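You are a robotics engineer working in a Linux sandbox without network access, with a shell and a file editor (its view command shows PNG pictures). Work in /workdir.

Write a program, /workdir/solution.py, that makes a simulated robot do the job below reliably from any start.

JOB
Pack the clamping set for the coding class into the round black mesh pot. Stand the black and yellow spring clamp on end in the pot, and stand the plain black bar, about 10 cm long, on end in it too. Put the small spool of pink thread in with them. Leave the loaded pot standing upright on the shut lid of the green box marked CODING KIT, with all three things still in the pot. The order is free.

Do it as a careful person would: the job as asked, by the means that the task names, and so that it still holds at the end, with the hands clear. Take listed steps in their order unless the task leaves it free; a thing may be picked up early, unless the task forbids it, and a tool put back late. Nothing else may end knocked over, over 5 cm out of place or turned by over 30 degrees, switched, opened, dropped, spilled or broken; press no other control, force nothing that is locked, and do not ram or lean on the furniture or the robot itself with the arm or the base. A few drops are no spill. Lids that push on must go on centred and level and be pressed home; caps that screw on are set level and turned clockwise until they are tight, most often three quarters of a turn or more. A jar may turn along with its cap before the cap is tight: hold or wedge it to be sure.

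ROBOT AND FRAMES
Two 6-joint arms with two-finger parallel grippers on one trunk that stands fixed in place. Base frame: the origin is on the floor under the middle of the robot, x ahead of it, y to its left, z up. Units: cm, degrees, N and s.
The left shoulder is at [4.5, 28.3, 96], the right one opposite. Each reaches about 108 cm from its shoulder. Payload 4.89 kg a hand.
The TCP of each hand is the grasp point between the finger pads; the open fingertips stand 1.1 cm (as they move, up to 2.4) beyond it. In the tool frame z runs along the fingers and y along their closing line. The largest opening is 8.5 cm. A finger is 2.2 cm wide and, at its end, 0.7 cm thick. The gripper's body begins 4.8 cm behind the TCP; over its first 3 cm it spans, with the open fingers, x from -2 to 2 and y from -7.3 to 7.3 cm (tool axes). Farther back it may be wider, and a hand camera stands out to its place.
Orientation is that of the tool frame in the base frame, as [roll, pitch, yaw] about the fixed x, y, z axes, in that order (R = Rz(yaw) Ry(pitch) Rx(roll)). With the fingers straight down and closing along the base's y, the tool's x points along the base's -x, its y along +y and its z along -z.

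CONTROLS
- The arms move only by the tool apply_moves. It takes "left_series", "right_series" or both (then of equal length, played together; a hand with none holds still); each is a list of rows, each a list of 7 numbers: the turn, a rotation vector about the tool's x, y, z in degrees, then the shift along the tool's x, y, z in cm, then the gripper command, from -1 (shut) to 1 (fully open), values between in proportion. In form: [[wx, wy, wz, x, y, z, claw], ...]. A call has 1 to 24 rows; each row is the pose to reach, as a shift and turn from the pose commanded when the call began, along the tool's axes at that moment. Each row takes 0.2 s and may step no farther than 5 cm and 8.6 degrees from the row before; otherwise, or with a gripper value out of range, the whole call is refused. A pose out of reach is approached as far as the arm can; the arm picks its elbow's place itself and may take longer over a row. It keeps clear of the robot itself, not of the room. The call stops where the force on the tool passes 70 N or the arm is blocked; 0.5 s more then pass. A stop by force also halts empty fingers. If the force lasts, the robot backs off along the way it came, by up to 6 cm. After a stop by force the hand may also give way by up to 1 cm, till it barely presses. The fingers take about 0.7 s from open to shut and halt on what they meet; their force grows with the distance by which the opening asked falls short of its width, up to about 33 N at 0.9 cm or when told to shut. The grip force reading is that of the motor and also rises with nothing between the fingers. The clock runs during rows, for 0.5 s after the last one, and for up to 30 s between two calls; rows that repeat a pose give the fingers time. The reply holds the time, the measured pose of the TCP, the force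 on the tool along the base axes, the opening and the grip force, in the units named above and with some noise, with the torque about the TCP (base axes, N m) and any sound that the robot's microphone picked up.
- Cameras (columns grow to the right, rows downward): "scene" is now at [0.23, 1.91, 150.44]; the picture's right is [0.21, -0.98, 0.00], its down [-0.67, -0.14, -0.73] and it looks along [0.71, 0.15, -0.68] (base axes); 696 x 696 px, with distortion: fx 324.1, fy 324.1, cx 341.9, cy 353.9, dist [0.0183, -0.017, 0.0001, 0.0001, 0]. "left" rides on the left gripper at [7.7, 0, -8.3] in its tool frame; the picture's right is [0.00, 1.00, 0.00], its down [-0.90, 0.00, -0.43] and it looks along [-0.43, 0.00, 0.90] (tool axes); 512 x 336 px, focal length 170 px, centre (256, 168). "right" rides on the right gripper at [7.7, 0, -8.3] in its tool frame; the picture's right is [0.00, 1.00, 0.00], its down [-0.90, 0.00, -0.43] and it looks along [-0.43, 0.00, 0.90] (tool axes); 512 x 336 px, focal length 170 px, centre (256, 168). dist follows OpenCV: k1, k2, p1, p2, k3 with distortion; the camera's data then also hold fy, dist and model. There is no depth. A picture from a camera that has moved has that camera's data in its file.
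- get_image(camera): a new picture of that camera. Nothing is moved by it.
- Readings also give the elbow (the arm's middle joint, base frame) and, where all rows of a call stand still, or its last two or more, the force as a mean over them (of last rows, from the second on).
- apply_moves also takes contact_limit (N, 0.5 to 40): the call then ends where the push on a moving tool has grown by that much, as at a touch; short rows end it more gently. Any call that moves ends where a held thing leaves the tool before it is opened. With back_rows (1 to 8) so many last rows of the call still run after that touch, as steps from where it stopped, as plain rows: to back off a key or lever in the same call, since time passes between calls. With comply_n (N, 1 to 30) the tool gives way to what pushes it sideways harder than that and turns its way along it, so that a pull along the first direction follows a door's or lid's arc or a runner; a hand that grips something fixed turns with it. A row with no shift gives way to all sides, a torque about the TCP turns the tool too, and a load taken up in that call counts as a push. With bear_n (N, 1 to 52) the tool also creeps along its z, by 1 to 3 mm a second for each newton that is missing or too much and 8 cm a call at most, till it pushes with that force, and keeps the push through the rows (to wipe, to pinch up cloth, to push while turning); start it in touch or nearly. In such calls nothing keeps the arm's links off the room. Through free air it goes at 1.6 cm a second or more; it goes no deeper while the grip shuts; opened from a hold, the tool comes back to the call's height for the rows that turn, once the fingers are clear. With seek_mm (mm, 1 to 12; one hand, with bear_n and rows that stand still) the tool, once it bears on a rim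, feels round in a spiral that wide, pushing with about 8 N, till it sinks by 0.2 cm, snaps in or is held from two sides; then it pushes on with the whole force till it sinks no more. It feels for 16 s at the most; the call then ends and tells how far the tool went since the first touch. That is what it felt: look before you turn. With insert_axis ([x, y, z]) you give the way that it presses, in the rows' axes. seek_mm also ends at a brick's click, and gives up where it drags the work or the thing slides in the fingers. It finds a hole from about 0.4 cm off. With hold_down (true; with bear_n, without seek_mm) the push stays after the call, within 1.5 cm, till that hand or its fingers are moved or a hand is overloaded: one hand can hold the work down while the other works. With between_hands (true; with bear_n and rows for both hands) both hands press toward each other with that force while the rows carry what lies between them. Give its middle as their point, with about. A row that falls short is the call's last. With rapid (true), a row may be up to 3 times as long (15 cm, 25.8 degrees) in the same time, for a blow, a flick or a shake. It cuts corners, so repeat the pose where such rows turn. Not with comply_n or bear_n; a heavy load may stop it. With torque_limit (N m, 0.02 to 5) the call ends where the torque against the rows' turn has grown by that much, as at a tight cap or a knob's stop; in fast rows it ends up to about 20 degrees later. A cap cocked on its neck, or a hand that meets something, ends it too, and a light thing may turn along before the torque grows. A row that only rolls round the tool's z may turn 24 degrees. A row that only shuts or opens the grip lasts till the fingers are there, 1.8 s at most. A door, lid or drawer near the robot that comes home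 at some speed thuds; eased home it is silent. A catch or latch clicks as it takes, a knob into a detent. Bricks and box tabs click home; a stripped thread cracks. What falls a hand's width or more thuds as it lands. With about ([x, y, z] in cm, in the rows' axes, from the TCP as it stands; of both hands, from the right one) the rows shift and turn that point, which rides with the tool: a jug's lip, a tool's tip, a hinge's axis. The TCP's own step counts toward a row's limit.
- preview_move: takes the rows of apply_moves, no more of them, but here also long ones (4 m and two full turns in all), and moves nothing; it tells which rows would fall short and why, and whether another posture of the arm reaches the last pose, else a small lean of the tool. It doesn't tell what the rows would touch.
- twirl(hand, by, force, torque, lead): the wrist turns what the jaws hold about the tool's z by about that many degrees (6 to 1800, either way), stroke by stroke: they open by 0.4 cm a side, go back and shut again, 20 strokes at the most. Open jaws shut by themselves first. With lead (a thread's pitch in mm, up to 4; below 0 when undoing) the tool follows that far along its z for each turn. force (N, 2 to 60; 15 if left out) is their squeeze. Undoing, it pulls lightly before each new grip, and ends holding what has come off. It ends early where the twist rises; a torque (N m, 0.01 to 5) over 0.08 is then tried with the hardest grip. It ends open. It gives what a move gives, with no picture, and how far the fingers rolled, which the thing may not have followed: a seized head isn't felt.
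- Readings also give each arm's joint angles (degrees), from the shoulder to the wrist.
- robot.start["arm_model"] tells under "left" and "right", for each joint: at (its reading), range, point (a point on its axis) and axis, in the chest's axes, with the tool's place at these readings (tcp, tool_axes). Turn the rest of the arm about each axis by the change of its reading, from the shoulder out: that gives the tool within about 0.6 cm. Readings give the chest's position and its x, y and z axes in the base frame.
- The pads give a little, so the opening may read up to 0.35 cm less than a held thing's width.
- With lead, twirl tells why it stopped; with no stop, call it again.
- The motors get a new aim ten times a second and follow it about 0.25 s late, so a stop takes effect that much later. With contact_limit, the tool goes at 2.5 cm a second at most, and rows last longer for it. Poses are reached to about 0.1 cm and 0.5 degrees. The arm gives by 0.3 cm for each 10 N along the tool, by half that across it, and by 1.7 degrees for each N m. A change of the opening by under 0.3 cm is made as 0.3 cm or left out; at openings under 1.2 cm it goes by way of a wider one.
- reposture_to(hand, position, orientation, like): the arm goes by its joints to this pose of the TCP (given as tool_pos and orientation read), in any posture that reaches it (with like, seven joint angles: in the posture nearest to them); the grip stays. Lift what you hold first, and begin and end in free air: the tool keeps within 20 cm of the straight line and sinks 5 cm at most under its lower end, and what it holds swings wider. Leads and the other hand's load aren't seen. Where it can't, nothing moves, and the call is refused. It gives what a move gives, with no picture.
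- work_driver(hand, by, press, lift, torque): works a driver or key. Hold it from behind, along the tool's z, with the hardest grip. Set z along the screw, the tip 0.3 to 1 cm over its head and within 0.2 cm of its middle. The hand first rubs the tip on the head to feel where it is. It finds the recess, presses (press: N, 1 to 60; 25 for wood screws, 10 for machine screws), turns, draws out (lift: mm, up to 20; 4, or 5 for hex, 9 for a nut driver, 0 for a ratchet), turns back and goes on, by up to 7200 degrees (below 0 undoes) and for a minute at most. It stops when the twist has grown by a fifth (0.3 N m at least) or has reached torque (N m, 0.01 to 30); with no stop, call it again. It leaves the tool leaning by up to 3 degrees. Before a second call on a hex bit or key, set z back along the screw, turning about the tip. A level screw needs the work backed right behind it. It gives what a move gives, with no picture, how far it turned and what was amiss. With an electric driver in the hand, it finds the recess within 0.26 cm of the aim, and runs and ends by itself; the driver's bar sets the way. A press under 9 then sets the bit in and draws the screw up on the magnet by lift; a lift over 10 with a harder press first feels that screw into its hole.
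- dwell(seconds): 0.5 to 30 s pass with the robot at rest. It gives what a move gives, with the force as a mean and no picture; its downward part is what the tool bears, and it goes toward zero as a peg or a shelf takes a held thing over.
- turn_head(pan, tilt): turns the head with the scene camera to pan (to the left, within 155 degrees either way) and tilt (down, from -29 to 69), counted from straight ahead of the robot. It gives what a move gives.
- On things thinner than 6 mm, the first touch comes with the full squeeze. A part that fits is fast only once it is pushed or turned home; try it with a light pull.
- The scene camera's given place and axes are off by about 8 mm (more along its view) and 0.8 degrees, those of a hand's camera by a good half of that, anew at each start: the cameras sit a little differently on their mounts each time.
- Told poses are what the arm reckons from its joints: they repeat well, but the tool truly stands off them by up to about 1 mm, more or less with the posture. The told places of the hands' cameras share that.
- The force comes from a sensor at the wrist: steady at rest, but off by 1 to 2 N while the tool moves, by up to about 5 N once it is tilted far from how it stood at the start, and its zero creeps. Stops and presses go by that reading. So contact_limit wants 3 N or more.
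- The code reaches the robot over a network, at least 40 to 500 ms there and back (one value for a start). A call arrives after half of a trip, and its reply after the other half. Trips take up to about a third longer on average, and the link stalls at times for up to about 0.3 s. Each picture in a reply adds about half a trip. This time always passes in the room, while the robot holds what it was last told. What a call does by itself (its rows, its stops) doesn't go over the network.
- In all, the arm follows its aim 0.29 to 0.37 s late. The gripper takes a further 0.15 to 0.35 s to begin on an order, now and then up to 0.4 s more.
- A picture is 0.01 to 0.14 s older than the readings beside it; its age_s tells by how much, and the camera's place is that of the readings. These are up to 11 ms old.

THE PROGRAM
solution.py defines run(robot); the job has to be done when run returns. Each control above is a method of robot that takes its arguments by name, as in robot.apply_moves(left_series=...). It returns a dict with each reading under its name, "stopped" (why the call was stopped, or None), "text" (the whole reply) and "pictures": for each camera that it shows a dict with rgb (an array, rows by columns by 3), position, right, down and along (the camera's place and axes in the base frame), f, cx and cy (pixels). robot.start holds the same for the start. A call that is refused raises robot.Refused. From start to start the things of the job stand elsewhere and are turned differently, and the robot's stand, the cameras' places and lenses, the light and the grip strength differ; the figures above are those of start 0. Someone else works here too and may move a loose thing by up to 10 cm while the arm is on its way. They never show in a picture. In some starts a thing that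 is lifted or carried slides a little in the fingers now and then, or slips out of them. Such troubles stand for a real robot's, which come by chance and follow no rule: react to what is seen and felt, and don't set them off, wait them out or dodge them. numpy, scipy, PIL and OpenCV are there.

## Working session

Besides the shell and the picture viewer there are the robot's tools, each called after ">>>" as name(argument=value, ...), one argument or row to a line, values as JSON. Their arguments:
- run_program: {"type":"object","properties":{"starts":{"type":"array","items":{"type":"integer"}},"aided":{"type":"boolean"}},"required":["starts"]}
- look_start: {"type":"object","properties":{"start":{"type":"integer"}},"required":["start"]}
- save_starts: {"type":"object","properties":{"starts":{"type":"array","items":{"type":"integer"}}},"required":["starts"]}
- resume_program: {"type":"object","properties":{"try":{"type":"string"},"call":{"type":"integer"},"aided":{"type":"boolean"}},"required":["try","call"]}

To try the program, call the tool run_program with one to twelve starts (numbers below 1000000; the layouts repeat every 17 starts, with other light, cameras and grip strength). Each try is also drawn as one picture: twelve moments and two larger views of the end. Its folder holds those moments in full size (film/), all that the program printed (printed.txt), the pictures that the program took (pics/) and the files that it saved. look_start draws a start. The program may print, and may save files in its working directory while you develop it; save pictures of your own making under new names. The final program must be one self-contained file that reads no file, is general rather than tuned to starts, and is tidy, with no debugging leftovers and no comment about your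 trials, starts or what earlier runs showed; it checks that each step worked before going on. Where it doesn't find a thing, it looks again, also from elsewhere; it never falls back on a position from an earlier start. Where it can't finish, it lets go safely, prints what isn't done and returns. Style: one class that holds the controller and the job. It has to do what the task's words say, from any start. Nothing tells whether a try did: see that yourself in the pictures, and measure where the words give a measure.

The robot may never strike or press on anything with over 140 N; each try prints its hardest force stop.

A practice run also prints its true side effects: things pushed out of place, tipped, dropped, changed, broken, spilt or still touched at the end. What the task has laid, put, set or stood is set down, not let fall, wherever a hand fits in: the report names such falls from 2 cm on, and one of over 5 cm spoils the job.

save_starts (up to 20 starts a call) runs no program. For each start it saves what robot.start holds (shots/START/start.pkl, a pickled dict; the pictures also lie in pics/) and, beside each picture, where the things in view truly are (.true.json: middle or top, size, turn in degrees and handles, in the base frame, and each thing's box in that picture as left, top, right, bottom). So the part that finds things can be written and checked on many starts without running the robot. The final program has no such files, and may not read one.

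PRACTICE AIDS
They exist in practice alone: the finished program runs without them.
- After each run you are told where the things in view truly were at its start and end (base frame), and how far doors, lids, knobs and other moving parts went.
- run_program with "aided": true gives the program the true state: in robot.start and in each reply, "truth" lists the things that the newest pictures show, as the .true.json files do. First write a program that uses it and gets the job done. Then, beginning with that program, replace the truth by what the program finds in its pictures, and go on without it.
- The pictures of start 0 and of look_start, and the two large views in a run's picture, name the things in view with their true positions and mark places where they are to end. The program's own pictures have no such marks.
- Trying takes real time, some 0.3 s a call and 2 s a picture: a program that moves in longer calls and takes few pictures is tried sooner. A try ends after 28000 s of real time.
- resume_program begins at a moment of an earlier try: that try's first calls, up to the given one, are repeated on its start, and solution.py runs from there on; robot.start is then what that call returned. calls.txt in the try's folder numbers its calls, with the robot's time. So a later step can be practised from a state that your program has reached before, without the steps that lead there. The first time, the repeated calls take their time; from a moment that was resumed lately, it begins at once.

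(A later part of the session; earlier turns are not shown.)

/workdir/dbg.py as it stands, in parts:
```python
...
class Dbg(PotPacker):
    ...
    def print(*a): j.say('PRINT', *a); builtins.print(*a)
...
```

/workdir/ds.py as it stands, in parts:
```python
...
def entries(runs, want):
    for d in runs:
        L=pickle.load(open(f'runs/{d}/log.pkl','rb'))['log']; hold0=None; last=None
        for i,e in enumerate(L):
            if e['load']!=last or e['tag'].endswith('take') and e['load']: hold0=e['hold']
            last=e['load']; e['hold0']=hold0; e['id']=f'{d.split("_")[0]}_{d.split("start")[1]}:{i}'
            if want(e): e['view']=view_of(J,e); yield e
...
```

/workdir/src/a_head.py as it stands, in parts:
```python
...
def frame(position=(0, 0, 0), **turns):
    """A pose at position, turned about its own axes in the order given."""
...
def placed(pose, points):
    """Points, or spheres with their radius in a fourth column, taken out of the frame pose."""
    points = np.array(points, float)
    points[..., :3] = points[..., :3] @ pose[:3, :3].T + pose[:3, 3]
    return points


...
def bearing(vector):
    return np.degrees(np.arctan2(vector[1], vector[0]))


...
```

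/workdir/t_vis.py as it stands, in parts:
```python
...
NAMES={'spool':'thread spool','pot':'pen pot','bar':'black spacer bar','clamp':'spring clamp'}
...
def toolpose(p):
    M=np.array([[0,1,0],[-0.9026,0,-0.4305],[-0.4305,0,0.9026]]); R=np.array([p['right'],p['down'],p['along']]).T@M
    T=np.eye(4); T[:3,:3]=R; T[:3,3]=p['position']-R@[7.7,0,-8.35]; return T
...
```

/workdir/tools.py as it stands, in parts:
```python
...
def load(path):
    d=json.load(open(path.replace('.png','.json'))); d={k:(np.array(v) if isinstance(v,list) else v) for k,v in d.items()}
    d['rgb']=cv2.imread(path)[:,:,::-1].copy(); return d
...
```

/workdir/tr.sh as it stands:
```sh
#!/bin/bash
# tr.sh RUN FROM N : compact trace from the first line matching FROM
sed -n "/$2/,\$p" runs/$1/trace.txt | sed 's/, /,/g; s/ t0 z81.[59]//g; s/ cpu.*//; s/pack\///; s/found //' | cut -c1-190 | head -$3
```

>>> run_program(
  starts=[3,4,5,6,7,9],
  aided=true,
)

```text
start 3: the program ran to its end; ended at 324 s after 205 calls; force stops 0; side effects: none; picture: runs/012_start3/film.png
truly, at the start (base frame, cm): thread spool middle [58.3, -13.4, 83.6], turned 70.0 degrees; pen pot middle [53.8, -6.2, 86.4], turned 177.0 degrees; spring clamp middle [57.2, 17.7, 82.7], turned -102.0 degrees; black spacer bar middle [53.9, -21.1, 82.4], turned -106.0 degrees; kit box middle [92.0, 1.3, 103.4], turned -91.0 degrees
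truly, at the end (base frame, cm): thread spool middle [91.3, -1.1, 109.2], turned -85.0 degrees; pen pot middle [90.7, 1.1, 111.6], turned 166.0 degrees; spring clamp middle [89.8, -0.9, 114.8], turned 160.0 degrees; black spacer bar middle [92.6, 1.4, 112.2], turned 93.0 degrees; kit box middle [92.0, 1.3, 103.4], turned -91.0 degrees; lamp pouch middle [45.6, -55.2, 82.3], turned -48.0 degrees; light sensor pouch middle [49.9, -47.0, 82.2], turned -119.0 degrees
truly, parts that move: spray bottle trigger turns from 0 (shut) to 20 (open) degrees: -0 at the start, -0 to -0 on the way, -0 at the end; science class set lid turns from 0 (shut) to 130 (open) degrees: -0 at the start, -0 to -0 on the way, -0 at the end; first circuits lid turns from 0 (shut) to 130 (open) degrees: -0 at the start, -0 to -0 on the way, -0 at the end; coding kit lid turns from 0 (shut) to 130 (open) degrees: -0 at the start, -0 to -0 on the way, -0 at the end; motors kit lid turns from 0 (shut) to 130 (open) degrees: -0 at the start, -0 to -0 on the way, -0 at the end; middle window handle turns from 0 (shut) to 110 (open) degrees: -0 at the start, -0 to -0 on the way, -0 at the end
Setback: a move was cut short.
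Setback: a move was cut short.

start 4: the program ran to its end; ended at 332 s after 187 calls; force stops 0; side effects: none; picture: runs/012_start4/film.png
truly, at the start (base frame, cm): thread spool middle [64.4, -8.7, 83.6], turned -145.0 degrees; pen pot middle [54.2, 17.1, 86.4], turned -94.0 degrees; spring clamp middle [58.3, 65.2, 82.7], turned 57.0 degrees; black spacer bar middle [69.4, 13.6, 82.4], turned -119.0 degrees; kit box middle [92.0, 11.3, 103.4], turned -91.0 degrees
truly, at the end (base frame, cm): thread spool middle [91.2, 9.2, 109.2], turned 169.0 degrees; pen pot middle [90.1, 11.1, 111.6], turned -94.0 degrees; spring clamp middle [88.5, 9.2, 114.7], turned 165.0 degrees; black spacer bar middle [92.3, 12.1, 112.1], turned -63.0 degrees; kit box middle [92.0, 11.3, 103.4], turned -91.0 degrees; lamp pouch middle [45.6, -45.2, 82.3], turned -48.0 degrees; fan pouch middle [52.0, -57.1, 83.6], turned -60.0 degrees
truly, parts that move: spray bottle trigger turns from 0 (shut) to 20 (open) degrees: -0 at the start, -0 to -0 on the way, -0 at the end; science class set lid turns from 0 (shut) to 130 (open) degrees: -0 at the start, -0 to -0 on the way, -0 at the end; coding kit lid turns from 0 (shut) to 130 (open) degrees: -0 at the start, -0 to -0 on the way, -0 at the end; first circuits lid turns from 0 (shut) to 130 (open) degrees: -0 at the start, -0 to -0 on the way, -0 at the end; motors kit lid turns from 0 (shut) to 130 (open) degrees: -0 at the start, -0 to -0 on the way, -0 at the end; middle window handle turns from 0 (shut) to 110 (open) degrees: -0 at the start, -0 to -0 on the way, -0 at the end
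Setback: there is no place to leave the bar.
Setback: a move was cut short.

start 5: the program ran to its end; ended at 240 s after 154 calls; force stops 0; side effects: none; picture: runs/012_start5/film.png
truly, at the start (base frame, cm): thread spool middle [52.3, -24.3, 83.6], turned -132.0 degrees; pen pot middle [49.6, 10.8, 86.4], turned -119.0 degrees; spring clamp middle [63.5, 28.3, 82.7], turned 160.0 degrees; black spacer bar middle [64.8, -0.6, 82.4], turned -170.0 degrees; kit box middle [92.0, 6.3, 103.4], turned -91.0 degrees
truly, at the end (base frame, cm): thread spool middle [50.5, 9.7, 84.0], turned -179.0 degrees; pen pot middle [49.7, 10.6, 86.4], turned -120.0 degrees; spring clamp middle [63.5, 28.3, 82.7], turned 160.0 degrees; black spacer bar middle [65.6, -3.3, 82.4], turned 24.0 degrees; kit box middle [92.0, 6.3, 103.4], turned -91.0 degrees; lamp pouch middle [45.6, -50.2, 82.3], turned -48.0 degrees
truly, parts that move: spray bottle trigger turns from 0 (shut) to 20 (open) degrees: -0 at the start, -0 to -0 on the way, -0 at the end; science class set lid turns from 0 (shut) to 130 (open) degrees: -0 at the start, -0 to -0 on the way, -0 at the end; coding kit lid turns from 0 (shut) to 130 (open) degrees: -0 at the start, -0 to -0 on the way, -0 at the end; first circuits lid turns from 0 (shut) to 130 (open) degrees: -0 at the start, -0 to -0 on the way, -0 at the end; motors kit lid turns from 0 (shut) to 130 (open) degrees: -0 at the start, -0 to -0 on the way, -0 at the end
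Setback: the pot is not where it was.
Setback: a move was cut short.
Setback: a place is out of reach.
Setback: a place is out of reach.
Setback: a place is out of reach.
Setback: a place is out of reach.
Setback: a place is out of reach.
Setback: a place is out of reach.
Setback: a place is out of reach.
Setback: a place is out of reach.
Setback: a place is out of reach.
Setback: a place is out of reach.
Setback: a place is out of reach.
Setback: a place is out of reach.
Setback: a place is out of reach.
Setback: a place is out of reach.
Setback: a place is out of reach.
Not done

start 6: the program ran to its end; ended at 331 s after 175 calls; force stops 0; side effects: clamp/arm is still touched; picture: runs/012_start6/film.png
truly, at the start (base frame, cm): thread spool middle [58.1, 10.4, 83.6], turned -81.0 degrees; pen pot middle [72.0, 5.5, 86.4], turned 160.0 degrees; spring clamp middle [72.5, 28.3, 82.7], turned -168.0 degrees; black spacer bar middle [55.0, -26.3, 82.4], turned 2.0 degrees; kit box middle [97.0, 6.3, 103.4], turned -91.0 degrees
truly, at the end (base frame, cm): thread spool middle [70.6, 6.5, 84.0], turned 124.0 degrees; pen pot middle [71.5, 7.1, 86.4], turned 150.0 degrees; spring clamp middle [24.4, 48.2, 117.2], turned 163.0 degrees; black spacer bar middle [72.4, 4.7, 86.9], turned -160.0 degrees; kit box middle [97.0, 6.3, 103.4], turned -91.0 degrees; lamp pouch middle [50.6, -50.2, 82.3], turned -48.0 degrees
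truly, parts that move: science class set lid turns from 0 (shut) to 130 (open) degrees: -0 at the start, -0 to -0 on the way, -0 at the end; spray bottle trigger turns from 0 (shut) to 20 (open) degrees: -0 at the start, -0 to -0 on the way, -0 at the end; coding kit lid turns from 0 (shut) to 130 (open) degrees: -0 at the start, -0 to -0 on the way, -0 at the end; motors kit lid turns from 0 (shut) to 130 (open) degrees: -0 at the start, -0 to -0 on the way, -0 at the end; first circuits lid turns from 0 (shut) to 130 (open) degrees: -0 at the start, -0 to -0 on the way, -0 at the end
Setback: the clamp does not get to the floor of the pot.
Setback: the pot is not where it was.
Setback: a place is out of reach.
Setback: a place is out of reach.
Setback: a place is out of reach.
Setback: a place is out of reach.
Setback: a place is out of reach.
Setback: a place is out of reach.
Setback: a place is out of reach.
Setback: a place is out of reach.
Setback: a place is out of reach.
Setback: a place is out of reach.
Setback: a place is out of reach.
Setback: a place is out of reach.
Setback: a place is out of reach.
Setback: a place is out of reach.
Setback: a place is out of reach.
Not done

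start 7: the program ran to its end; ended at 396 s after 179 calls; force stops 0; side effects: none; picture: runs/012_start7/film.png
truly, at the start (base frame, cm): thread spool middle [51.0, 12.4, 83.6], turned -101.0 degrees; pen pot middle [63.4, 12.1, 86.4], turned -82.0 degrees; spring clamp middle [71.6, 28.0, 82.7], turned 72.0 degrees; black spacer bar middle [54.8, 3.3, 82.4], turned 7.0 degrees; kit box middle [92.0, 6.3, 103.4], turned -91.0 degrees
truly, at the end (base frame, cm): thread spool middle [91.9, 3.6, 109.2], turned -146.0 degrees; pen pot middle [90.8, 4.8, 111.6], turned -66.0 degrees; spring clamp middle [89.4, 2.7, 114.7], turned 173.0 degrees; black spacer bar middle [92.5, 6.3, 112.1], turned 135.0 degrees; kit box middle [92.0, 6.3, 103.4], turned -91.0 degrees; lamp pouch middle [45.6, -50.2, 82.3], turned -48.0 degrees
truly, parts that move: spray bottle trigger turns from 0 (shut) to 20 (open) degrees: -0 at the start, -0 to -0 on the way, -0 at the end; science class set lid turns from 0 (shut) to 130 (open) degrees: -0 at the start, -0 to -0 on the way, -0 at the end; coding kit lid turns from 0 (shut) to 130 (open) degrees: -0 at the start, -0 to -0 on the way, -0 at the end; motors kit lid turns from 0 (shut) to 130 (open) degrees: -0 at the start, -0 to -0 on the way, -0 at the end; first circuits lid turns from 0 (shut) to 130 (open) degrees: -0 at the start, -0 to -0 on the way, -0 at the end; middle window handle turns from 0 (shut) to 110 (open) degrees: -0 at the start, -0 to -0 on the way, -0 at the end
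Setback: the spool is not where it was.

start 9: the program ran to its end; ended at 270 s after 135 calls; force stops 0; side effects: none; picture: runs/012_start9/film.png
truly, at the start (base frame, cm): thread spool middle [47.5, -24.5, 83.6], turned -24.0 degrees; pen pot middle [50.0, 7.7, 86.4], turned -157.0 degrees; spring clamp middle [48.7, 40.7, 82.7], turned 42.0 degrees; black spacer bar middle [60.5, -5.2, 82.4], turned 133.0 degrees; kit box middle [87.0, 11.3, 103.4], turned -91.0 degrees; spray bottle trigger middle [79.0, 27.7, 104.0], turned to -0.0 degrees (shut 0.0, open 20.0)
truly, at the end (base frame, cm): thread spool middle [86.7, 9.0, 109.2], turned -71.0 degrees; pen pot middle [85.4, 10.4, 111.6], turned -159.0 degrees; spring clamp middle [83.8, 8.4, 114.7], turned 170.0 degrees; black spacer bar middle [87.3, 11.8, 112.1], turned -54.0 degrees; kit box middle [87.0, 11.3, 103.4], turned -91.0 degrees; lamp pouch middle [40.6, -45.2, 82.3], turned -48.0 degrees; fan pouch middle [47.0, -57.1, 83.6], turned -60.0 degrees; beeper pouch middle [46.6, -49.7, 82.2], turned -30.0 degrees; dial pouch middle [47.0, -59.0, 82.2], turned -52.0 degrees
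truly, parts that move: spray bottle trigger turns from 0 (shut) to 20 (open) degrees: -0 at the start, -0 to -0 on the way, -0 at the end; science class set lid turns from 0 (shut) to 130 (open) degrees: -0 at the start, -0 to -0 on the way, -0 at the end; coding kit lid turns from 0 (shut) to 130 (open) degrees: -0 at the start, -0 to -0 on the way, -0 at the end; first circuits lid turns from 0 (shut) to 130 (open) degrees: -0 at the start, -0 to -0 on the way, -0 at the end; motors kit lid turns from 0 (shut) to 130 (open) degrees: -0 at the start, -0 to -0 on the way, -0 at the end; middle window handle turns from 0 (shut) to 110 (open) degrees: -0 at the start, -0 to -0 on the way, -0 at the end
```

```bash
cd /workdir && for s in 3 4 5 6 7; do echo == $s; grep -B3 "PRINT" runs/012_start$s/trace.txt | sed 's/, /,/g; s/ t0 z81.[59]//g; s/ cpu.*//; s/pack\///; s/found //; s/stopped in //; s/; the commanded.*one//' | cut -c1-175 | grep -v "^--" | head -11; done; for s in 3 4 5 6 7 9; do grep -m1 -A2 "inspect_pot spool.* z81.9" runs/012_start$s/trace.txt | sed 's/, /,/g' | cut -c1-120 | grep -v "fit pot"; done
```

```text
== 3
 111.3 PIC 27 take spool:[54.7,-8.7,84.0] pot:[54.2,-6.6,86.4] bar:[53.9,-21.2,96.4] t0 z95.5
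 111.3   fit bar 0/14 [0.93,0.7] m 0.48 moved [0.0,0.0] err [-0.1,0.05,-0.0] 
 114.8   STOP right row 7 (right hand): the held thing left the tool short [-3.85,-16.81,-3.66] F [-0.5,0.3,0.5] op 0.0 z 101.84 heard: thud
 114.8 PRINT Setback: a move was cut short.
 151.9 PIC 40 take spool:[54.7,-8.7,84.0] pot:[54.2,-6.6,86.4] bar:[57.9,-16.1,82.5] t179 z81.5
 151.9   fit bar 3/14 [0.39,0.45] m 0.18 moved [0.91,3.87] err [2.02,0.06,11.22] NONE
 154.4   STOP right row 1 (right hand): the held thing left the tool short [6.22,-18.71,-7.06] F [-0.5,-1.2,-0.1] op 0.0 z 98.44
 154.4 PRINT Setback: a move was cut short.
== 4
 117.7   grip 1.6 27.6
 120.4 PIC 27 make_room/take spool:[55.3,15.2,84.0] pot:[54.2,17.1,86.4] bar:[67.6,14.5,92.0] t71 z86.9
 120.4   fit bar 1/14 [0.93,0.8] m 0.46 moved [0.43,7.48] err [0.74,-0.55,1.46] 
 120.4 PRINT Setback: there is no place to leave the bar.
 129.6   STOP left row 7 (left hand): the held thing left the tool short [7.33,4.75,2.31] F [0.0,-0.1,-0.3] op 0.0 z 107.81 heard: thud
 129.6 PRINT Setback: a move was cut short.
== 5
 144.9   STOP right touch short [0.0,-0.03,1.73] F [-2.3,-0.1,-1.2] op 1.59 z 92.26
 144.9 PIC 30 insert spool:[50.5,9.7,84.0] pot:[49.7,10.6,86.4] bar:[51.4,12.3,86.9] t90 z81.9
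 144.9   fit pot 0/1 [0.49,0.44,0.37] m 0.22 moved [0.11,0.0] err [-0.14,-0.06,0.0] NONE
 144.9 PRINT Setback: the pot is not where it was.
 152.3   STOP right row 6 (right hand): the held thing left the tool short [7.78,61.0,-16.21] F [-2.2,0.2,-2.1] op 0.0 z 110.79 heard: thud
 152.3 PRINT Setback: a move was cut short.
 174.9 search pot [79.5,12.0,86.4] true [49.7,10.6,86.4] 0
 195.3 search bar [64.5,-3.0,82.4] true [65.6,-3.3,82.4] 0
 195.3 PRINT Setback: a place is out of reach.
 198.8 PRINT Setback: a place is out of reach.
 201.6 PRINT Setback: a place is out of reach.
== 6
 227.3   STOP left touch short [0.0,0.0,2.94] F [0.5,0.1,-1.4] op 1.52 z 99.52
 231.8   STOP left touch short [0.01,-0.03,2.99] F [0.7,-0.7,-0.8] op 1.52 z 99.51
 236.6   STOP left touch short [0.0,0.05,2.87] F [0.6,-0.3,-1.2] op 1.52 z 99.48
 237.9 PRINT Setback: the clamp does not get to the floor of the pot.
 271.1   STOP left touch short [-0.0,-0.01,1.23] F [0.5,-0.6,-0.3] op 1.44 z 95.35
 271.1 PIC 39 insert spool:[70.6,6.5,84.0] pot:[71.5,7.1,86.4] bar:[72.3,4.7,86.9] t90 z81.9 clamp:[69.4,8.3,89.6] t81 z81.9
 271.1   fit pot 0/1 [0.26,0.2,0.44] m 0.1 moved [0.07,0.0] err [0.12,0.04,0.0] NONE
 271.1 PRINT Setback: the pot is not where it was.
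 298.5 search pot [86.0,-7.0,86.4] true [71.5,7.1,86.4] 0
 298.5 PRINT Setback: a place is out of reach.
 300.7 PRINT Setback: a place is out of reach.
== 7
  71.3   fit spool 0/14 [0.48,0.94,1.0] m 0.4 moved [0.33,0.0] err [0.24,-0.12,0.05] 
  75.5 PIC 19 take pot:[63.4,12.1,86.4]
  75.5   fit spool 0/14 [0.0,0.0,0.0] m 0.01 moved [0.27,0.0] err [2.39,8.68,0.05] NONE
  75.5 PRINT Setback: the spool is not where it was.
  92.7 PIC 24 inspect_pot spool:[54.7,-8.7,84.0] t0 z81.9 pot:[54.2,-6.6,86.4] t0 z81.5
  92.7   fit spool 8/22 found [0.24,1.0,1.0] m 0.36 moved [0.66,0.0] err [0.11,0.02,0.05] 
  95.6 PIC 24 inspect_pot spool:[55.3,15.2,84.0] t0 z81.9 pot:[54.2,17.1,86.4] t0 z81.5
  95.6   fit spool 9/22 found [0.33,1.0,1.0] m 0.48 moved [0.66,0.0] err [0.09,0.09,0.05] 
 100.8 PIC 24 inspect_pot spool:[50.5,9.7,84.0] t0 z81.9 pot:[49.7,10.6,86.4] t0 z81.5
 100.8   fit spool 9/22 found [0.05,1.0,1.0] m 0.52 moved [0.37,0.0] err [-0.02,-0.15,0.05] 
 108.1 PIC 24 inspect_pot spool:[71.2,5.0,84.0] t0 z81.9 pot:[72.0,5.5,86.4] t0 z81.5
 108.1   fit spool 7/22 found [0.0,1.0,1.0] m 0.35 moved [0.88,0.0] err [-0.01,0.22,0.05] 
 167.8 PIC 36 inspect_pot spool:[64.0,10.5,84.0] t0 z81.9 pot:[63.3,11.9,86.4] t0 z81.5
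 167.8   fit spool 9/22 found [0.25,1.0,1.0] m 0.45 moved [0.54,0.0] err [0.24,-0.12,0.05] 
 109.1 PIC 24 inspect_pot spool:[51.3,6.1,84.0] t0 z81.9 pot:[50.0,7.6,86.4] t0 z81.5
 109.1   fit spool 0/22 found [0.27,1.0,1.0] m 0.46 moved [0.23,0.0] err [0.09,-0.0,0.05] 
```

```bash
cd /workdir && cat > t_s.py <<'E'
from t_vis import *
for d in sorted(glob.glob(f'runs/{sys.argv[1]}_*')):
    L=pickle.load(open(f'{d}/log.pkl','rb'))['log']
    for i,e in enumerate(L[:-1]):
        if e['load']=='spool' and 'spool' in L[i+1]['packed']:
            T=toolpose(e['pic']); h=bearing(-T[:3,0]); R=frame(z=-h); o=''
            for f in (L[i-1],e,L[i+1]):
                s,p=f['truth'][NAMES['spool']],f['truth']['pen pot']; o+=f" {np.round(placed(R,np.subtract(s['centre'],p['centre']))[:2],1).tolist()} t{s['tilt']} z{s['foot_top_z'][0]}"
            print(d[5:],o,'tool tilt',round(np.degrees(np.arccos(-T[2,2]))),'believed',np.round(placed(R,(e['aim']@e['hold']-e['things']['pot'])[:3,3]),1).tolist())
E
python3 t_s.py 012; python3 t_s.py 011; ./tr.sh 012_start6 "grip 2.7" 12
```

```text
012_start3  [1.4, -0.0] t2 z93.2 [2.0, -0.0] t2 z83.7 [1.8, -1.2] t0 z81.9 tool tilt 8 believed [2.1, 0.0, 2.1]
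012_start4  [1.4, -0.0] t0 z93.2 [2.0, -0.0] t0 z83.9 [2.1, -0.6] t0 z81.9 tool tilt 16 believed [2.1, -0.0, 2.3]
012_start5  [1.3, -0.1] t6 z93.2 [1.9, -0.1] t6 z83.6 [1.2, -0.1] t0 z81.9 tool tilt 11 believed [2.1, -0.0, 2.1]
012_start6  [1.1, -0.3] t6 z93.3 [1.7, -0.1] t6 z83.6 [0.9, -0.1] t0 z81.9 tool tilt 10 believed [2.1, -0.0, 2.1]
012_start7  [1.3, 0.1] t5 z93.2 [1.8, -0.1] t5 z83.7 [1.6, 0.0] t0 z81.9 tool tilt 11 believed [2.1, -0.0, 2.1]
012_start9  [1.6, -0.1] t1 z93.1 [2.0, -0.2] t1 z83.9 [2.0, -0.2] t0 z81.9 tool tilt 16 believed [2.1, -0.1, 2.5]
011_start0  [1.1, -0.2] t3 z93.5 [1.7, -0.2] t4 z83.8 [1.2, 0.2] t0 z81.9 tool tilt 12 believed [2.2, -0.1, 2.0]
011_start3  [1.1, 0.1] t10 z93.2 [1.7, -0.0] t5 z83.6 [1.2, 0.1] t0 z81.9 tool tilt 11 believed [2.1, 0.0, 2.0]
011_start4  [0.9, -0.2] t3 z93.6 [1.4, -0.0] t4 z83.7 [-1.1, 0.3] t90 z81.3 tool tilt 11 believed [2.1, -0.0, 1.9]
011_start5  [1.0, -0.0] t4 z93.5 [1.5, -0.1] t4 z83.7 [0.8, 0.2] t0 z81.9 tool tilt 12 believed [2.2, -0.0, 1.9]
011_start6  [0.8, 0.1] t4 z93.5 [1.6, -0.0] t5 z83.6 [1.1, -0.2] t0 z81.9 tool tilt 11 believed [2.1, -0.0, 1.8]
011_start7  [1.0, -0.1] t4 z93.4 [1.5, -0.1] t1 z84.1 [1.5, 0.0] t0 z81.9 tool tilt 17 believed [2.1, 0.0, 2.2]
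  69.9   grip 2.76 36.5
  72.8 PIC 20 take spool:[58.1,10.5,97.6] t0 z95.4 pot:[72.0,5.5,86.4]
  72.8   fit spool 7/14 [0.58,1.0,1.0] m 0.61 moved [0.47,5.53] err [0.28,-0.0,-0.15] 
  77.3 PIC 21 inspect_pot spool:[75.5,-3.2,101.7] t6 z99.4 pot:[72.0,5.5,86.4]
  77.3   fit pot 0/1 [0.56,0.85,0.79] m 0.31 moved [0.17,0.0] err [0.02,0.28,0.0] 
  77.3   fit spool 0/14 [0.56,1.0,1.0] m 0.58 moved [0.0,0.0] err [0.27,-0.1,-0.17] 
  77.3 plan spool left tilt 10.47 slot -144.0
  87.4 PIC 22 insert spool:[70.9,5.1,95.6] t6 z93.3 pot:[72.0,5.5,86.4]
  87.4   fit spool 0/14 [0.57,0.48,0.83] m 0.27 moved [0.0,0.0] err [-0.18,-0.27,-0.25] 
  87.4   fit pot 0/1 [0.63,0.81,0.76] m 0.36 moved [0.27,0.0] err [0.19,0.07,0.0] 
  98.6 PIC 23 insert spool:[70.6,4.6,85.9] t6 z83.6 pot:[72.0,5.5,86.4]
  98.6   fit pot 0/1 [0.66,0.46,0.51] m 0.24 moved [0.14,0.0] err [0.24,0.2,0.0] 
```

```bash
cd /workdir && cat build.sh && wc -l src/*.py dbg.py && cat src/a_head.py src/b_arm.py
```

```text
#!/bin/bash
# build.sh [dbg|cheat]
cd /workdir
if [ -z "$1" ]; then cat src/[a-z]_*.py > solution.py
else cat src/[a-y]_*.py dbg.py > solution.py; [ "$1" = cheat ] && sed -i 's/^CHEAT = False/CHEAT = True/' solution.py; fi
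python3 -c "import ast;ast.parse(open('solution.py').read())"; wc -l solution.py
  225 src/a_head.py
  174 src/b_arm.py
  217 src/d_vision.py
   90 src/e_find.py
  111 src/f_plan.py
  257 src/g_job.py
    4 src/z_tail.py
   67 dbg.py
 1145 total
"""Pack a spool, a bar and a spring clamp into a mesh pot, and stand the pot on the kit box.

Lengths are in cm and angles in degrees. Poses are 4 x 4 matrices in the base frame.
Each thing's own frame has its origin at its foot and its z up along it as it stands; a hand
that stands it somewhere comes from its -x side. A thing that lies has that side up.
"""
import itertools

import cv2
import numpy as np
from scipy import ndimage
from scipy.spatial.distance import cdist
from scipy.spatial.transform import Rotation

SIDE = {'left': 1, 'right': -1}
UP = np.array([0., 0., 1.])
PATIENCE = 16    # setbacks before the job is given up

# The arms, and their grippers.
SHOULDER, UPPER_ARM, FOREARM, WRIST_OUT, WRIST_ASIDE, HAND = (6, 42, 96), 42.5, 39.2, 10., 13.4, 24.2
JOINT_RANGES = np.array([(-165, 165), (-90, 108), (12, 158), (-60, 265), (12, 165), (-170, 170)])
OPEN = 8.5
FINGERTIP = 2.4           # beyond the TCP, with the jaws on a slim thing
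REACH_IN = 4.             # so far the fingertips get into the pot with the spool between them
LIFT = 14.
AMPLE, TIGHT = 3., 0.8    # room round an arm

# The bench, and its map in cells of 1 cm.
BENCH = 81.5
MAP_CORNER, MAP_SHAPE = np.array([10., -70.]), (110, 170)
WORK_MIDDLE, WORK_SPAN = (62, 15), (20, 50)    # the part of it where the things are looked for first
FLAT = 5.                                      # what is lower than this is passed over, not round

# The things.
ORDER = ('spool', 'bar', 'clamp')
POT_RADIUS, POT_HEIGHT, POT_BORE, POT_FLOOR = 4.0, 9.8, 3.7, 0.4
LENGTH = {'spool': 4.3, 'bar': 10.0, 'clamp': 15.2, 'pot': POT_HEIGHT}
HALF_DEPTH = {'spool': 1.4, 'bar': 0.9, 'clamp': 1.2, 'pot': POT_RADIUS}
WIDTH = {'spool': 2.75, 'bar': 1.6, 'clamp': 1.5, 'pot': 7.8}       # between the jaws
SPREAD = {'spool': 5.0, 'bar': 4.0, 'clamp': 4.2, 'pot': OPEN}      # the opening on the way to a grip
APPROACH = {'spool': 4., 'bar': 4.5, 'clamp': 4.5, 'pot': 8.}       # the last, straight part of that way
SLACK = {'spool': 0.45, 'bar': 0.8, 'clamp': 1.7, 'pot': 0.7}       # how much the jaws open to let go
RETREAT = {'spool': (6, 0), 'bar': (3, 2), 'clamp': (4, 2), 'pot': (10, 0)}    # then back, and up

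# Where to try in turn if a foot lands on something: ahead, and aside from the spool.
NUDGES = {'bar': ((0, 0), (0, 0.6), (0.3, 0), (-0.3, 1.2), (-1, 1.8), (0, -0.6)),
          'clamp': ((0, 0), (-0.5, 0), (-0.3, 0.7), (0, 1.3), (0.5, 0.5), (-0.3, -0.7))}


def frame(position=(0, 0, 0), **turns):
    """A pose at position, turned about its own axes in the order given."""
    pose = np.eye(4)
    for axis, angle in turns.items():
        i, j = {'x': (1, 2), 'y': (2, 0), 'z': (0, 1)}[axis]
        turn = np.eye(4)
        turn[i, i] = turn[j, j] = np.cos(np.radians(angle))
        turn[j, i] = np.sin(np.radians(angle))
        turn[i, j] = -turn[j, i]
        pose = pose @ turn
    pose[:3, 3] = position
    return pose


def tool(position, heading=0., tilt=0.):
    """The fingers point down, swung toward heading by tilt, with the camera behind them."""
    return frame(position, z=heading, y=180 - tilt)


def shifted(pose, offset):
    return frame(offset) @ pose


def placed(pose, points):
    """Points, or spheres with their radius in a fourth column, taken out of the frame pose."""
    points = np.array(points, float)
    points[..., :3] = points[..., :3] @ pose[:3, :3].T + pose[:3, 3]
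    return points


def apart(first, second):
    """The distance and the angle between two poses."""
    cosine = (np.sum(first[:3, :3] * second[:3, :3]) - 1) / 2
    return np.linalg.norm(first[:3, 3] - second[:3, 3]), np.degrees(np.arccos(np.clip(cosine, -1, 1)))


def gap(first, second):
    """The least distance between two sets of spheres."""
    return np.min(cdist(first[:, :3], second[:, :3]) - first[:, 3:] - second[:, 3])


def toward(heading):
    return np.array([np.cos(np.radians(heading)), np.sin(np.radians(heading)), 0.])


def bearing(vector):
    return np.degrees(np.arctan2(vector[1], vector[0]))


def ring(radius, *heights, count=32):
    return np.array([radius * toward(a) + z * UP for z in heights for a in np.arange(count) * 360 / count])


def lattice(*axes):
    return np.array(list(itertools.product(*axes)), float)


def map_points(cell):
    xs, ys = np.meshgrid(*(c + np.arange(0, n, cell) for c, n in zip(MAP_CORNER, MAP_SHAPE)), indexing='ij')
    return np.dstack([xs, ys, np.full_like(xs, BENCH)])


def map_distance(places, cell=1.):
    """How far each cell of the map lies from the nearest of these places."""
    points = map_points(cell)[..., :2]
    return cdist(points.reshape(-1, 2), np.array(places)[:, :2]).min(1).reshape(points.shape[:2])


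def mirrored(*spheres):
    return np.vstack([spheres, np.multiply(spheres, [1, -1, 1, 1])])


def sleeve(side, faces):
    """The yellow sleeve on one of the clamp's handles, by its narrow faces toward -x, or toward both sides."""
    sections = ((10.77, 0.95, 3.1, 4.05), (14.85, 1., 3.35, 4.42), (14.9, 0.5, 3.77, 4.5), (15.4, 0.35, 3.72, 4.27))
    return np.vstack([lattice(np.multiply(faces, half), (side * inner, side * outer), [z])
                      for z, half, inner, outer in sections])


def pad(side, thickness, root):
    """As much of a pad of the open gripper as lies before root, with its rounded tip."""
    sections = ((root, 1.1), (0.65, 1.1), (0.87, 1.04), (1.04, 0.87), (1.1, 0.65))
    faces = side * OPEN / 2, side * (OPEN / 2 + thickness)
    return np.vstack([lattice((-half, half), faces, [z]) for z, half in sections])


def low_grip(name, height, tilt, handle=0, roll=0):
    """The tool in a thing's frame, with the fingertips just clear of the bench while the thing lies."""
    depth = HALF_DEPTH[name] - 0.25 - 1.1 * abs(np.cos(np.radians(tilt)))
    return frame([depth, 3.55 * handle, height], x=-15 * handle, y=180 - tilt) @ frame([0, 0, -FINGERTIP], z=roll)


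def standing(place, yaw=0.):
    return frame([*place[:2], BENCH], z=yaw)


def lying(name, place, yaw):
    """The pose of a thing that lies on the bench with its top end toward yaw."""
    return frame([*place[:2], BENCH + HALF_DEPTH[name]], z=yaw, y=90) @ frame([0, 0, -LENGTH[name] / 2])


def upright(pose):
    return pose[2, 2] > 0.7


def middle(name, pose):
    return placed(pose, [0, 0, LENGTH[name] / 2])


# The convex parts by whose outlines a thing is measured, each with the tone that marks it.
OUTLINES = {
    'spool': [('pink', ring(1.27, 0.4, 3.9)), ('light', ring(1.34, 4.3)), ('dark', ring(0.23, 4.3, count=12))],
    'bar': [('black', lattice((-0.86, 0.86), (-0.76, 0.76), (0.04, top))) for top in (9.96, 0.5)],
    'clamp': [('yellow', part) for part in (lattice((-0.85, 0.85), (-0.7, 0.7), (0, 2)), sleeve(1, [-1]), sleeve(-1, [-1]))],
    'handles': [('yellow', sleeve(side, (-1, 1))) for side in (1, -1)],
    'pot': [('black', part) for part in (ring(POT_RADIUS, 9.3, 9.75), ring(3.93, 0.05, 1.1), ring(3.93, 0.05, 9.6))],
    'pads': [('dark', pad(side, *part)) for side in (1, -1) for part in ((0.75, 0.2), (0.1, -2.65))],
}

# The share of each of these outlines that has to be found for a thing to count as seen.
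LEAST_FOUND = {'spool': 0, 'bar': (0.68, 0.5), 'clamp': 0.3, 'handles': 0.3, 'pot': (0.1, 0.38, 0.4)}

# Spheres (x, y, z, radius) that fill each thing, and the robot's trunk and the rigid part of a hand.
BODIES = {
    'spool': lattice([0], [0], (1.4, 2.9), [1.7]),
    'bar': lattice([0], [0], (1, 3, 5, 7, 9), [1.2]),
    'clamp': mirrored(*[(0, y, z, 1.3) for y, z in ((0, 1), (0.9, 3.5), (1.3, 6), (1.9, 9), (3.2, 12), (3.7, 14.3))]),
    'pot': np.c_[ring(2.9, 1.2, 4, 6.5, 8.8, count=10), np.full(40, 1.2)],
    'trunk': np.vstack([lattice([0], [0], range(70, 151, 10), [13]), lattice([5], (-42, -28, 28, 42), [96], [8])]),
    'hand': np.array([(0, 5, -7, 2.1), (0, -5, -7, 2.1), (8.3, 0, -9.8, 2.1), (5, 0, -11, 2), (-4.3, 0, -10.5, 2.2),
                      (0, 0, -9, 3.9), (0, 0, -12.5, 3.9), (0, 0, -16, 4), (0, 0, -20, 4.4), (0, 0, -25, 5)]),
}

# The tool in each thing's frame, the best ways first: to stand the thing in its place,
GRIPS = {
    'spool': [tool([-0.4, 0, 3.5], 0, 16) @ frame([0, 0, -FINGERTIP])],
    'bar': [low_grip('bar', height, tilt) for height, tilt in ((8.2, 46), (8.4, 54), (8.7, 62))],
    'clamp': [low_grip('clamp', 12.2, tilt, handle) for tilt in (55, 48, 63, 71) for handle in (1, -1)],
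    'pot': [tool([0.2, 0, 7.7], 0, 58)],
}

# and just to move it to a better place on the bench, a spool that lies included.
OTHER_GRIPS = {
    'spool': [low_grip('spool', 2.4, tilt) for tilt in (48, 40)],
    'bar': [low_grip('bar', height, tilt, 0, roll) for height in (5, 8) for tilt in (90, 65) for roll in (0, 180)],
    'clamp': [low_grip('clamp', 12.2, tilt, handle, roll)
              for tilt in (85, 65, 110, 130) for roll in (0, 180) for handle in (1, -1)],
    'pot': GRIPS['pot'],
}


class Setback(Exception):
    """A step did not work out and has to be tried anew."""


class PotPacker:

    def __init__(self, robot):
        self.robot = robot
        self.state = robot.start
        self.aim = {hand: self.measured(hand) for hand in SIDE}
        self.opening = dict.fromkeys(SIDE, OPEN)
        self.mount_error = {hand: np.zeros(3) for hand in SIDE}
        self.white_gain = {hand: np.ones(3, np.float32) for hand in SIDE}
        self.room = None          # for each cell over the bench, its distance from all that stays there
        self.bare = None          # for each cell of the bench, how far round it the bench is bare
        self.lid = None           # the middle of the kit box's lid
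        self.things = {}          # the pose in which each thing last rested
        self.doubted = {name: [] for name in LENGTH}    # places where a close look found nothing
        self.lost = []            # what has to be looked for
        self.packed = []          # what is in the pot
        self.inspected = False    # whether the pot has been looked into since it last changed
        self.setbacks = 0
        self.hand = 'left'        # the hand at work
        self.load = None          # the name of what it holds
        self.hold = None          # the pose of that in the tool's frame

    # ------------------------------------------------------------------ the arms

    @staticmethod
    def joints(hand, pose):
        """The arm's six angles for a pose of the tool, or None if that is out of easy reach."""
        side, along = SIDE[hand], pose[:3, 2]
        wrist = pose[:3, 3] - HAND * along - np.multiply(SHOULDER, [1, side, 1])
        if np.hypot(*wrist[:2]) < 1.5 * WRIST_ASIDE:
            return None
        pan = np.arctan2(wrist[1], wrist[0]) + np.arcsin(side * WRIST_ASIDE / np.hypot(*wrist[:2]))
        out, aside = np.array([np.cos(pan), np.sin(pan), 0]), np.array([-np.sin(pan), np.cos(pan), 0])
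        dip = np.arctan2(-along @ out, -along[2])
        link = np.cos(dip) * out - np.sin(dip) * UP
        x, z = (wrist - WRIST_OUT * link) @ out, (wrist - WRIST_OUT * link)[2]
        cosine = (x * x + z * z - UPPER_ARM ** 2 - FOREARM ** 2) / (2 * UPPER_ARM * FOREARM)
        if abs(cosine) > 1:
            return None
        elbow = np.arccos(cosine)
        lift = np.arctan2(x, z) - np.arctan2(FOREARM * np.sin(elbow), UPPER_ARM + FOREARM * cosine)
        roll = -side * np.arctan2(link @ pose[:3, 1], -link @ pose[:3, 0])
        swing = np.pi / 2 + side * np.arcsin(np.clip(along @ aside, -1, 1))
        angles = np.degrees([-side * pan, lift, elbow, lift + elbow - dip, swing, roll])
        return angles if ((angles > JOINT_RANGES[:, 0]) & (angles < JOINT_RANGES[:, 1])).all() else None

    @staticmethod
    def links(hand, angles):
        """The pose of the tool at these angles, and spheres that fill the forearm and the wrist."""
        side = SIDE[hand]
        elbow = frame(np.multiply(SHOULDER, [1, side, 1]), z=-side * angles[0], y=angles[1]) \
            @ frame([0, 0, UPPER_ARM], y=angles[2])
        wrist = elbow @ frame([0, 0, FOREARM], y=-angles[3])
        flange = wrist @ frame([WRIST_OUT, -WRIST_ASIDE * side, 0], x=side * (angles[4] - 90), y=180, z=-side * angles[5])
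        forearm = placed(elbow, lattice([0], [0], FOREARM - np.arange(0, 31, 6), [5.5]))
        housings = placed(wrist, [(0, -7 * side, 0, 4.6), *[(x, -WRIST_ASIDE * side, 0, 4.6) for x in (-2, 4)]])
        return flange @ frame([0, 0, HAND]), np.vstack([forearm, housings])

    def body(self, hand, angles, opening):
        """Spheres that fill an arm, the fingertips' eight first."""
        pose, arm = self.links(hand, angles)
        half = opening / 2
        tips = mirrored(*lattice((-0.55, 0.55), [half + 0.4], (1.7 - half / 4, 0.3 - half / 4), [0.6]))
        fingers = mirrored((0, half + 0.9, -2.2, 1.4), (0, half / 2 + 2.8, -4.5, 1.9))
        return np.vstack([placed(pose, np.vstack([tips, fingers, BODIES['hand']])), arm])

    def obstacles(self, hand, *but):
        """Spheres that fill the trunk, the other arm and the things of the job that are at rest."""
        other = self.other(hand)
        away = [part for name in (self.load, *self.lost, *but) for part in self.with_contents(name)]
        return np.vstack([BODIES['trunk'], self.body(other, self.joints(other, self.rest(other)), OPEN),
                          *[placed(pose, BODIES[name]) for name, pose in self.things.items() if name not in away]])

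    def clearance(self, hand, pose, obstacles, opening=OPEN, load=None, cruising=False):
        """The least distance of the arm and its load from anything, with the tool at pose."""
        angles = self.joints(hand, pose)
        if angles is None:
            return -np.inf
        body = self.body(hand, angles, opening)
        floor = body[12:, 2] - body[12:, 3] - BENCH
        if load is not None:
            body = np.vstack([body, placed(pose, load)])
        if cruising:
            floor = body[:, 2] - body[:, 3] - BENCH - FLAT
        room = min(gap(body, obstacles), floor.min())
        if self.room is None:
            return room
        cells = (body[:, :3] - [*MAP_CORNER, BENCH]).T
        return min(room, np.min(ndimage.map_coordinates(self.room, cells, order=1, mode='nearest') - body[:, 3]))

    @staticmethod
    def other(hand):
        return 'right' if hand == 'left' else 'left'

    @staticmethod
    def rest(hand):
        return tool([30, 52 * SIDE[hand], 122])

    def measured(self, hand):
        pose = frame(self.state[hand + '_tool_pos'])
        pose[:3, :3] = Rotation.from_euler('xyz', self.state[hand + '_orientation'], degrees=True).as_matrix()
        return pose

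    # ------------------------------------------------------------------ motion

    def play(self, poses, **options):
        """Take the hand at work through poses. Returns whether it got there without a stop."""
        hand = self.hand
        claw = float(np.clip(2 * self.opening[hand] / OPEN - 1, -1, 1))
        for first in range(0, len(poses), 24):
            part = poses[first:first + 24]
            steps = np.linalg.inv(self.aim[hand]) @ np.array(part)
            turns = Rotation.from_matrix(steps[:, :3, :3]).as_rotvec(degrees=True)
            rows = np.c_[turns, steps[:, :3, 3], np.full(len(part), claw)]
            try:
                self.state = self.robot.apply_moves(**{hand + '_series': rows.tolist()}, **options)
            except self.robot.Refused as refusal:
                raise Setback(f'a move was refused ({refusal})') from refusal
            self.aim[hand] = part[-1]
            if self.state['stopped'] or np.any(np.greater(apart(self.measured(hand), part[-1]), (0.6, 3))):
                self.aim[hand] = self.measured(hand)
                return False
        return True

    @staticmethod
    def straight(start, goal, step):
        """Poses on the straight way to goal, at most step apart."""
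        distance, angle = apart(start, goal)
        turn = Rotation.from_matrix(start[:3, :3].T @ goal[:3, :3]).as_rotvec()
        count = int(max(distance / step, angle / min(7, 3 * step))) + 1
        poses = []
        for share in np.arange(1, count + 1) / count:
            poses.append(frame(start[:3, 3] + share * (goal - start)[:3, 3]))
            poses[-1][:3, :3] = start[:3, :3] @ Rotation.from_rotvec(share * turn).as_matrix()
        return poses

    def move(self, *goals, step=2.):
        """Go straight from goal to goal."""
        starts = (self.aim[self.hand], *goals)
        if not self.play([pose for start, goal in zip(starts, goals) for pose in self.straight(start, goal, step)]):
            raise Setback('a move was cut short')

    def feel(self, goal, step=0.5, force=4.):
        """Go toward goal till something is touched. Returns how far short of it that was."""
        self.play(self.straight(self.aim[self.hand], goal, step), contact_limit=force)
        return apart(self.aim[self.hand], goal)[0]

    def jaws(self, opening):
        self.opening[self.hand] = opening
        self.play([self.aim[self.hand]])
        return self.state[self.hand + '_opening']

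    def carried(self):
        return placed(self.hold, BODIES[self.load]) if self.load else None

    def route(self, goal):
        """Poses that take the hand at work to goal, bowed up and back as far as is needed to keep clear."""
        hand = self.hand
        first, last = self.joints(hand, self.aim[hand]), self.joints(hand, goal)
        if first is None or last is None:
            raise Setback('a place is out of reach')
        obstacles, load = self.obstacles(hand), self.carried()
        halfway = self.links(hand, (first + last) / 2)[0]
        share = np.linspace(0, 1, 31)[:, None]
        ways = []
        for back, up in ((0, 0), (0, 5), (5, 5), (0, 12), (10, 10), (0, 20), (10, 20), (20, 10), (-8, 14), (15, 30)):
            via = self.joints(hand, shifted(halfway, [-back, 0, up]))
            if via is None:
                continue
            angles = first + share * (last - first) + 4 * share * (1 - share) * (via - (first + last) / 2)
            poses = [self.links(hand, row)[0] for row in angles]
            room = [self.clearance(hand, pose, obstacles, self.opening[hand], load, True) for pose in poses]
            wanted = np.minimum(3, np.minimum(room[0] + 8 * share[:, 0], room[-1] + 8 * share[::-1, 0]))
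            ways.append((np.min(room - wanted), min(room[1:]) - min(room[0], room[-1], 0.7), angles, poses))
            if ways[-1][0] > -0.2:
                break
        _, spare, angles, poses = max(ways, key=lambda way: way[0], default=(0, -1, None, None))
        if spare < -0.2:
            raise Setback('there is no free way')
        limits = (3, 6) if self.load else (4.2, 7.2)
        effort = np.cumsum([0] + [np.max(np.divide(apart(a, b), limits)) + 1e-6 for a, b in zip(poses, poses[1:])])
        marks = np.linspace(0, effort[-1], int(effort[-1]) + 2)[1:]
        return [self.links(hand, [np.interp(mark, effort, joint) for joint in angles.T])[0] for mark in marks]

    def travel(self, goal):
        if not self.play(self.route(goal)):
            raise Setback('a move was cut short')

    def use(self, hand):
        """Make this the hand at work, with the other one out of its way."""
        other = self.other(hand)
        if apart(self.aim[other], self.rest(other))[0] > 1:
            self.hand = other
            self.travel(self.rest(other))
        self.hand = hand
```

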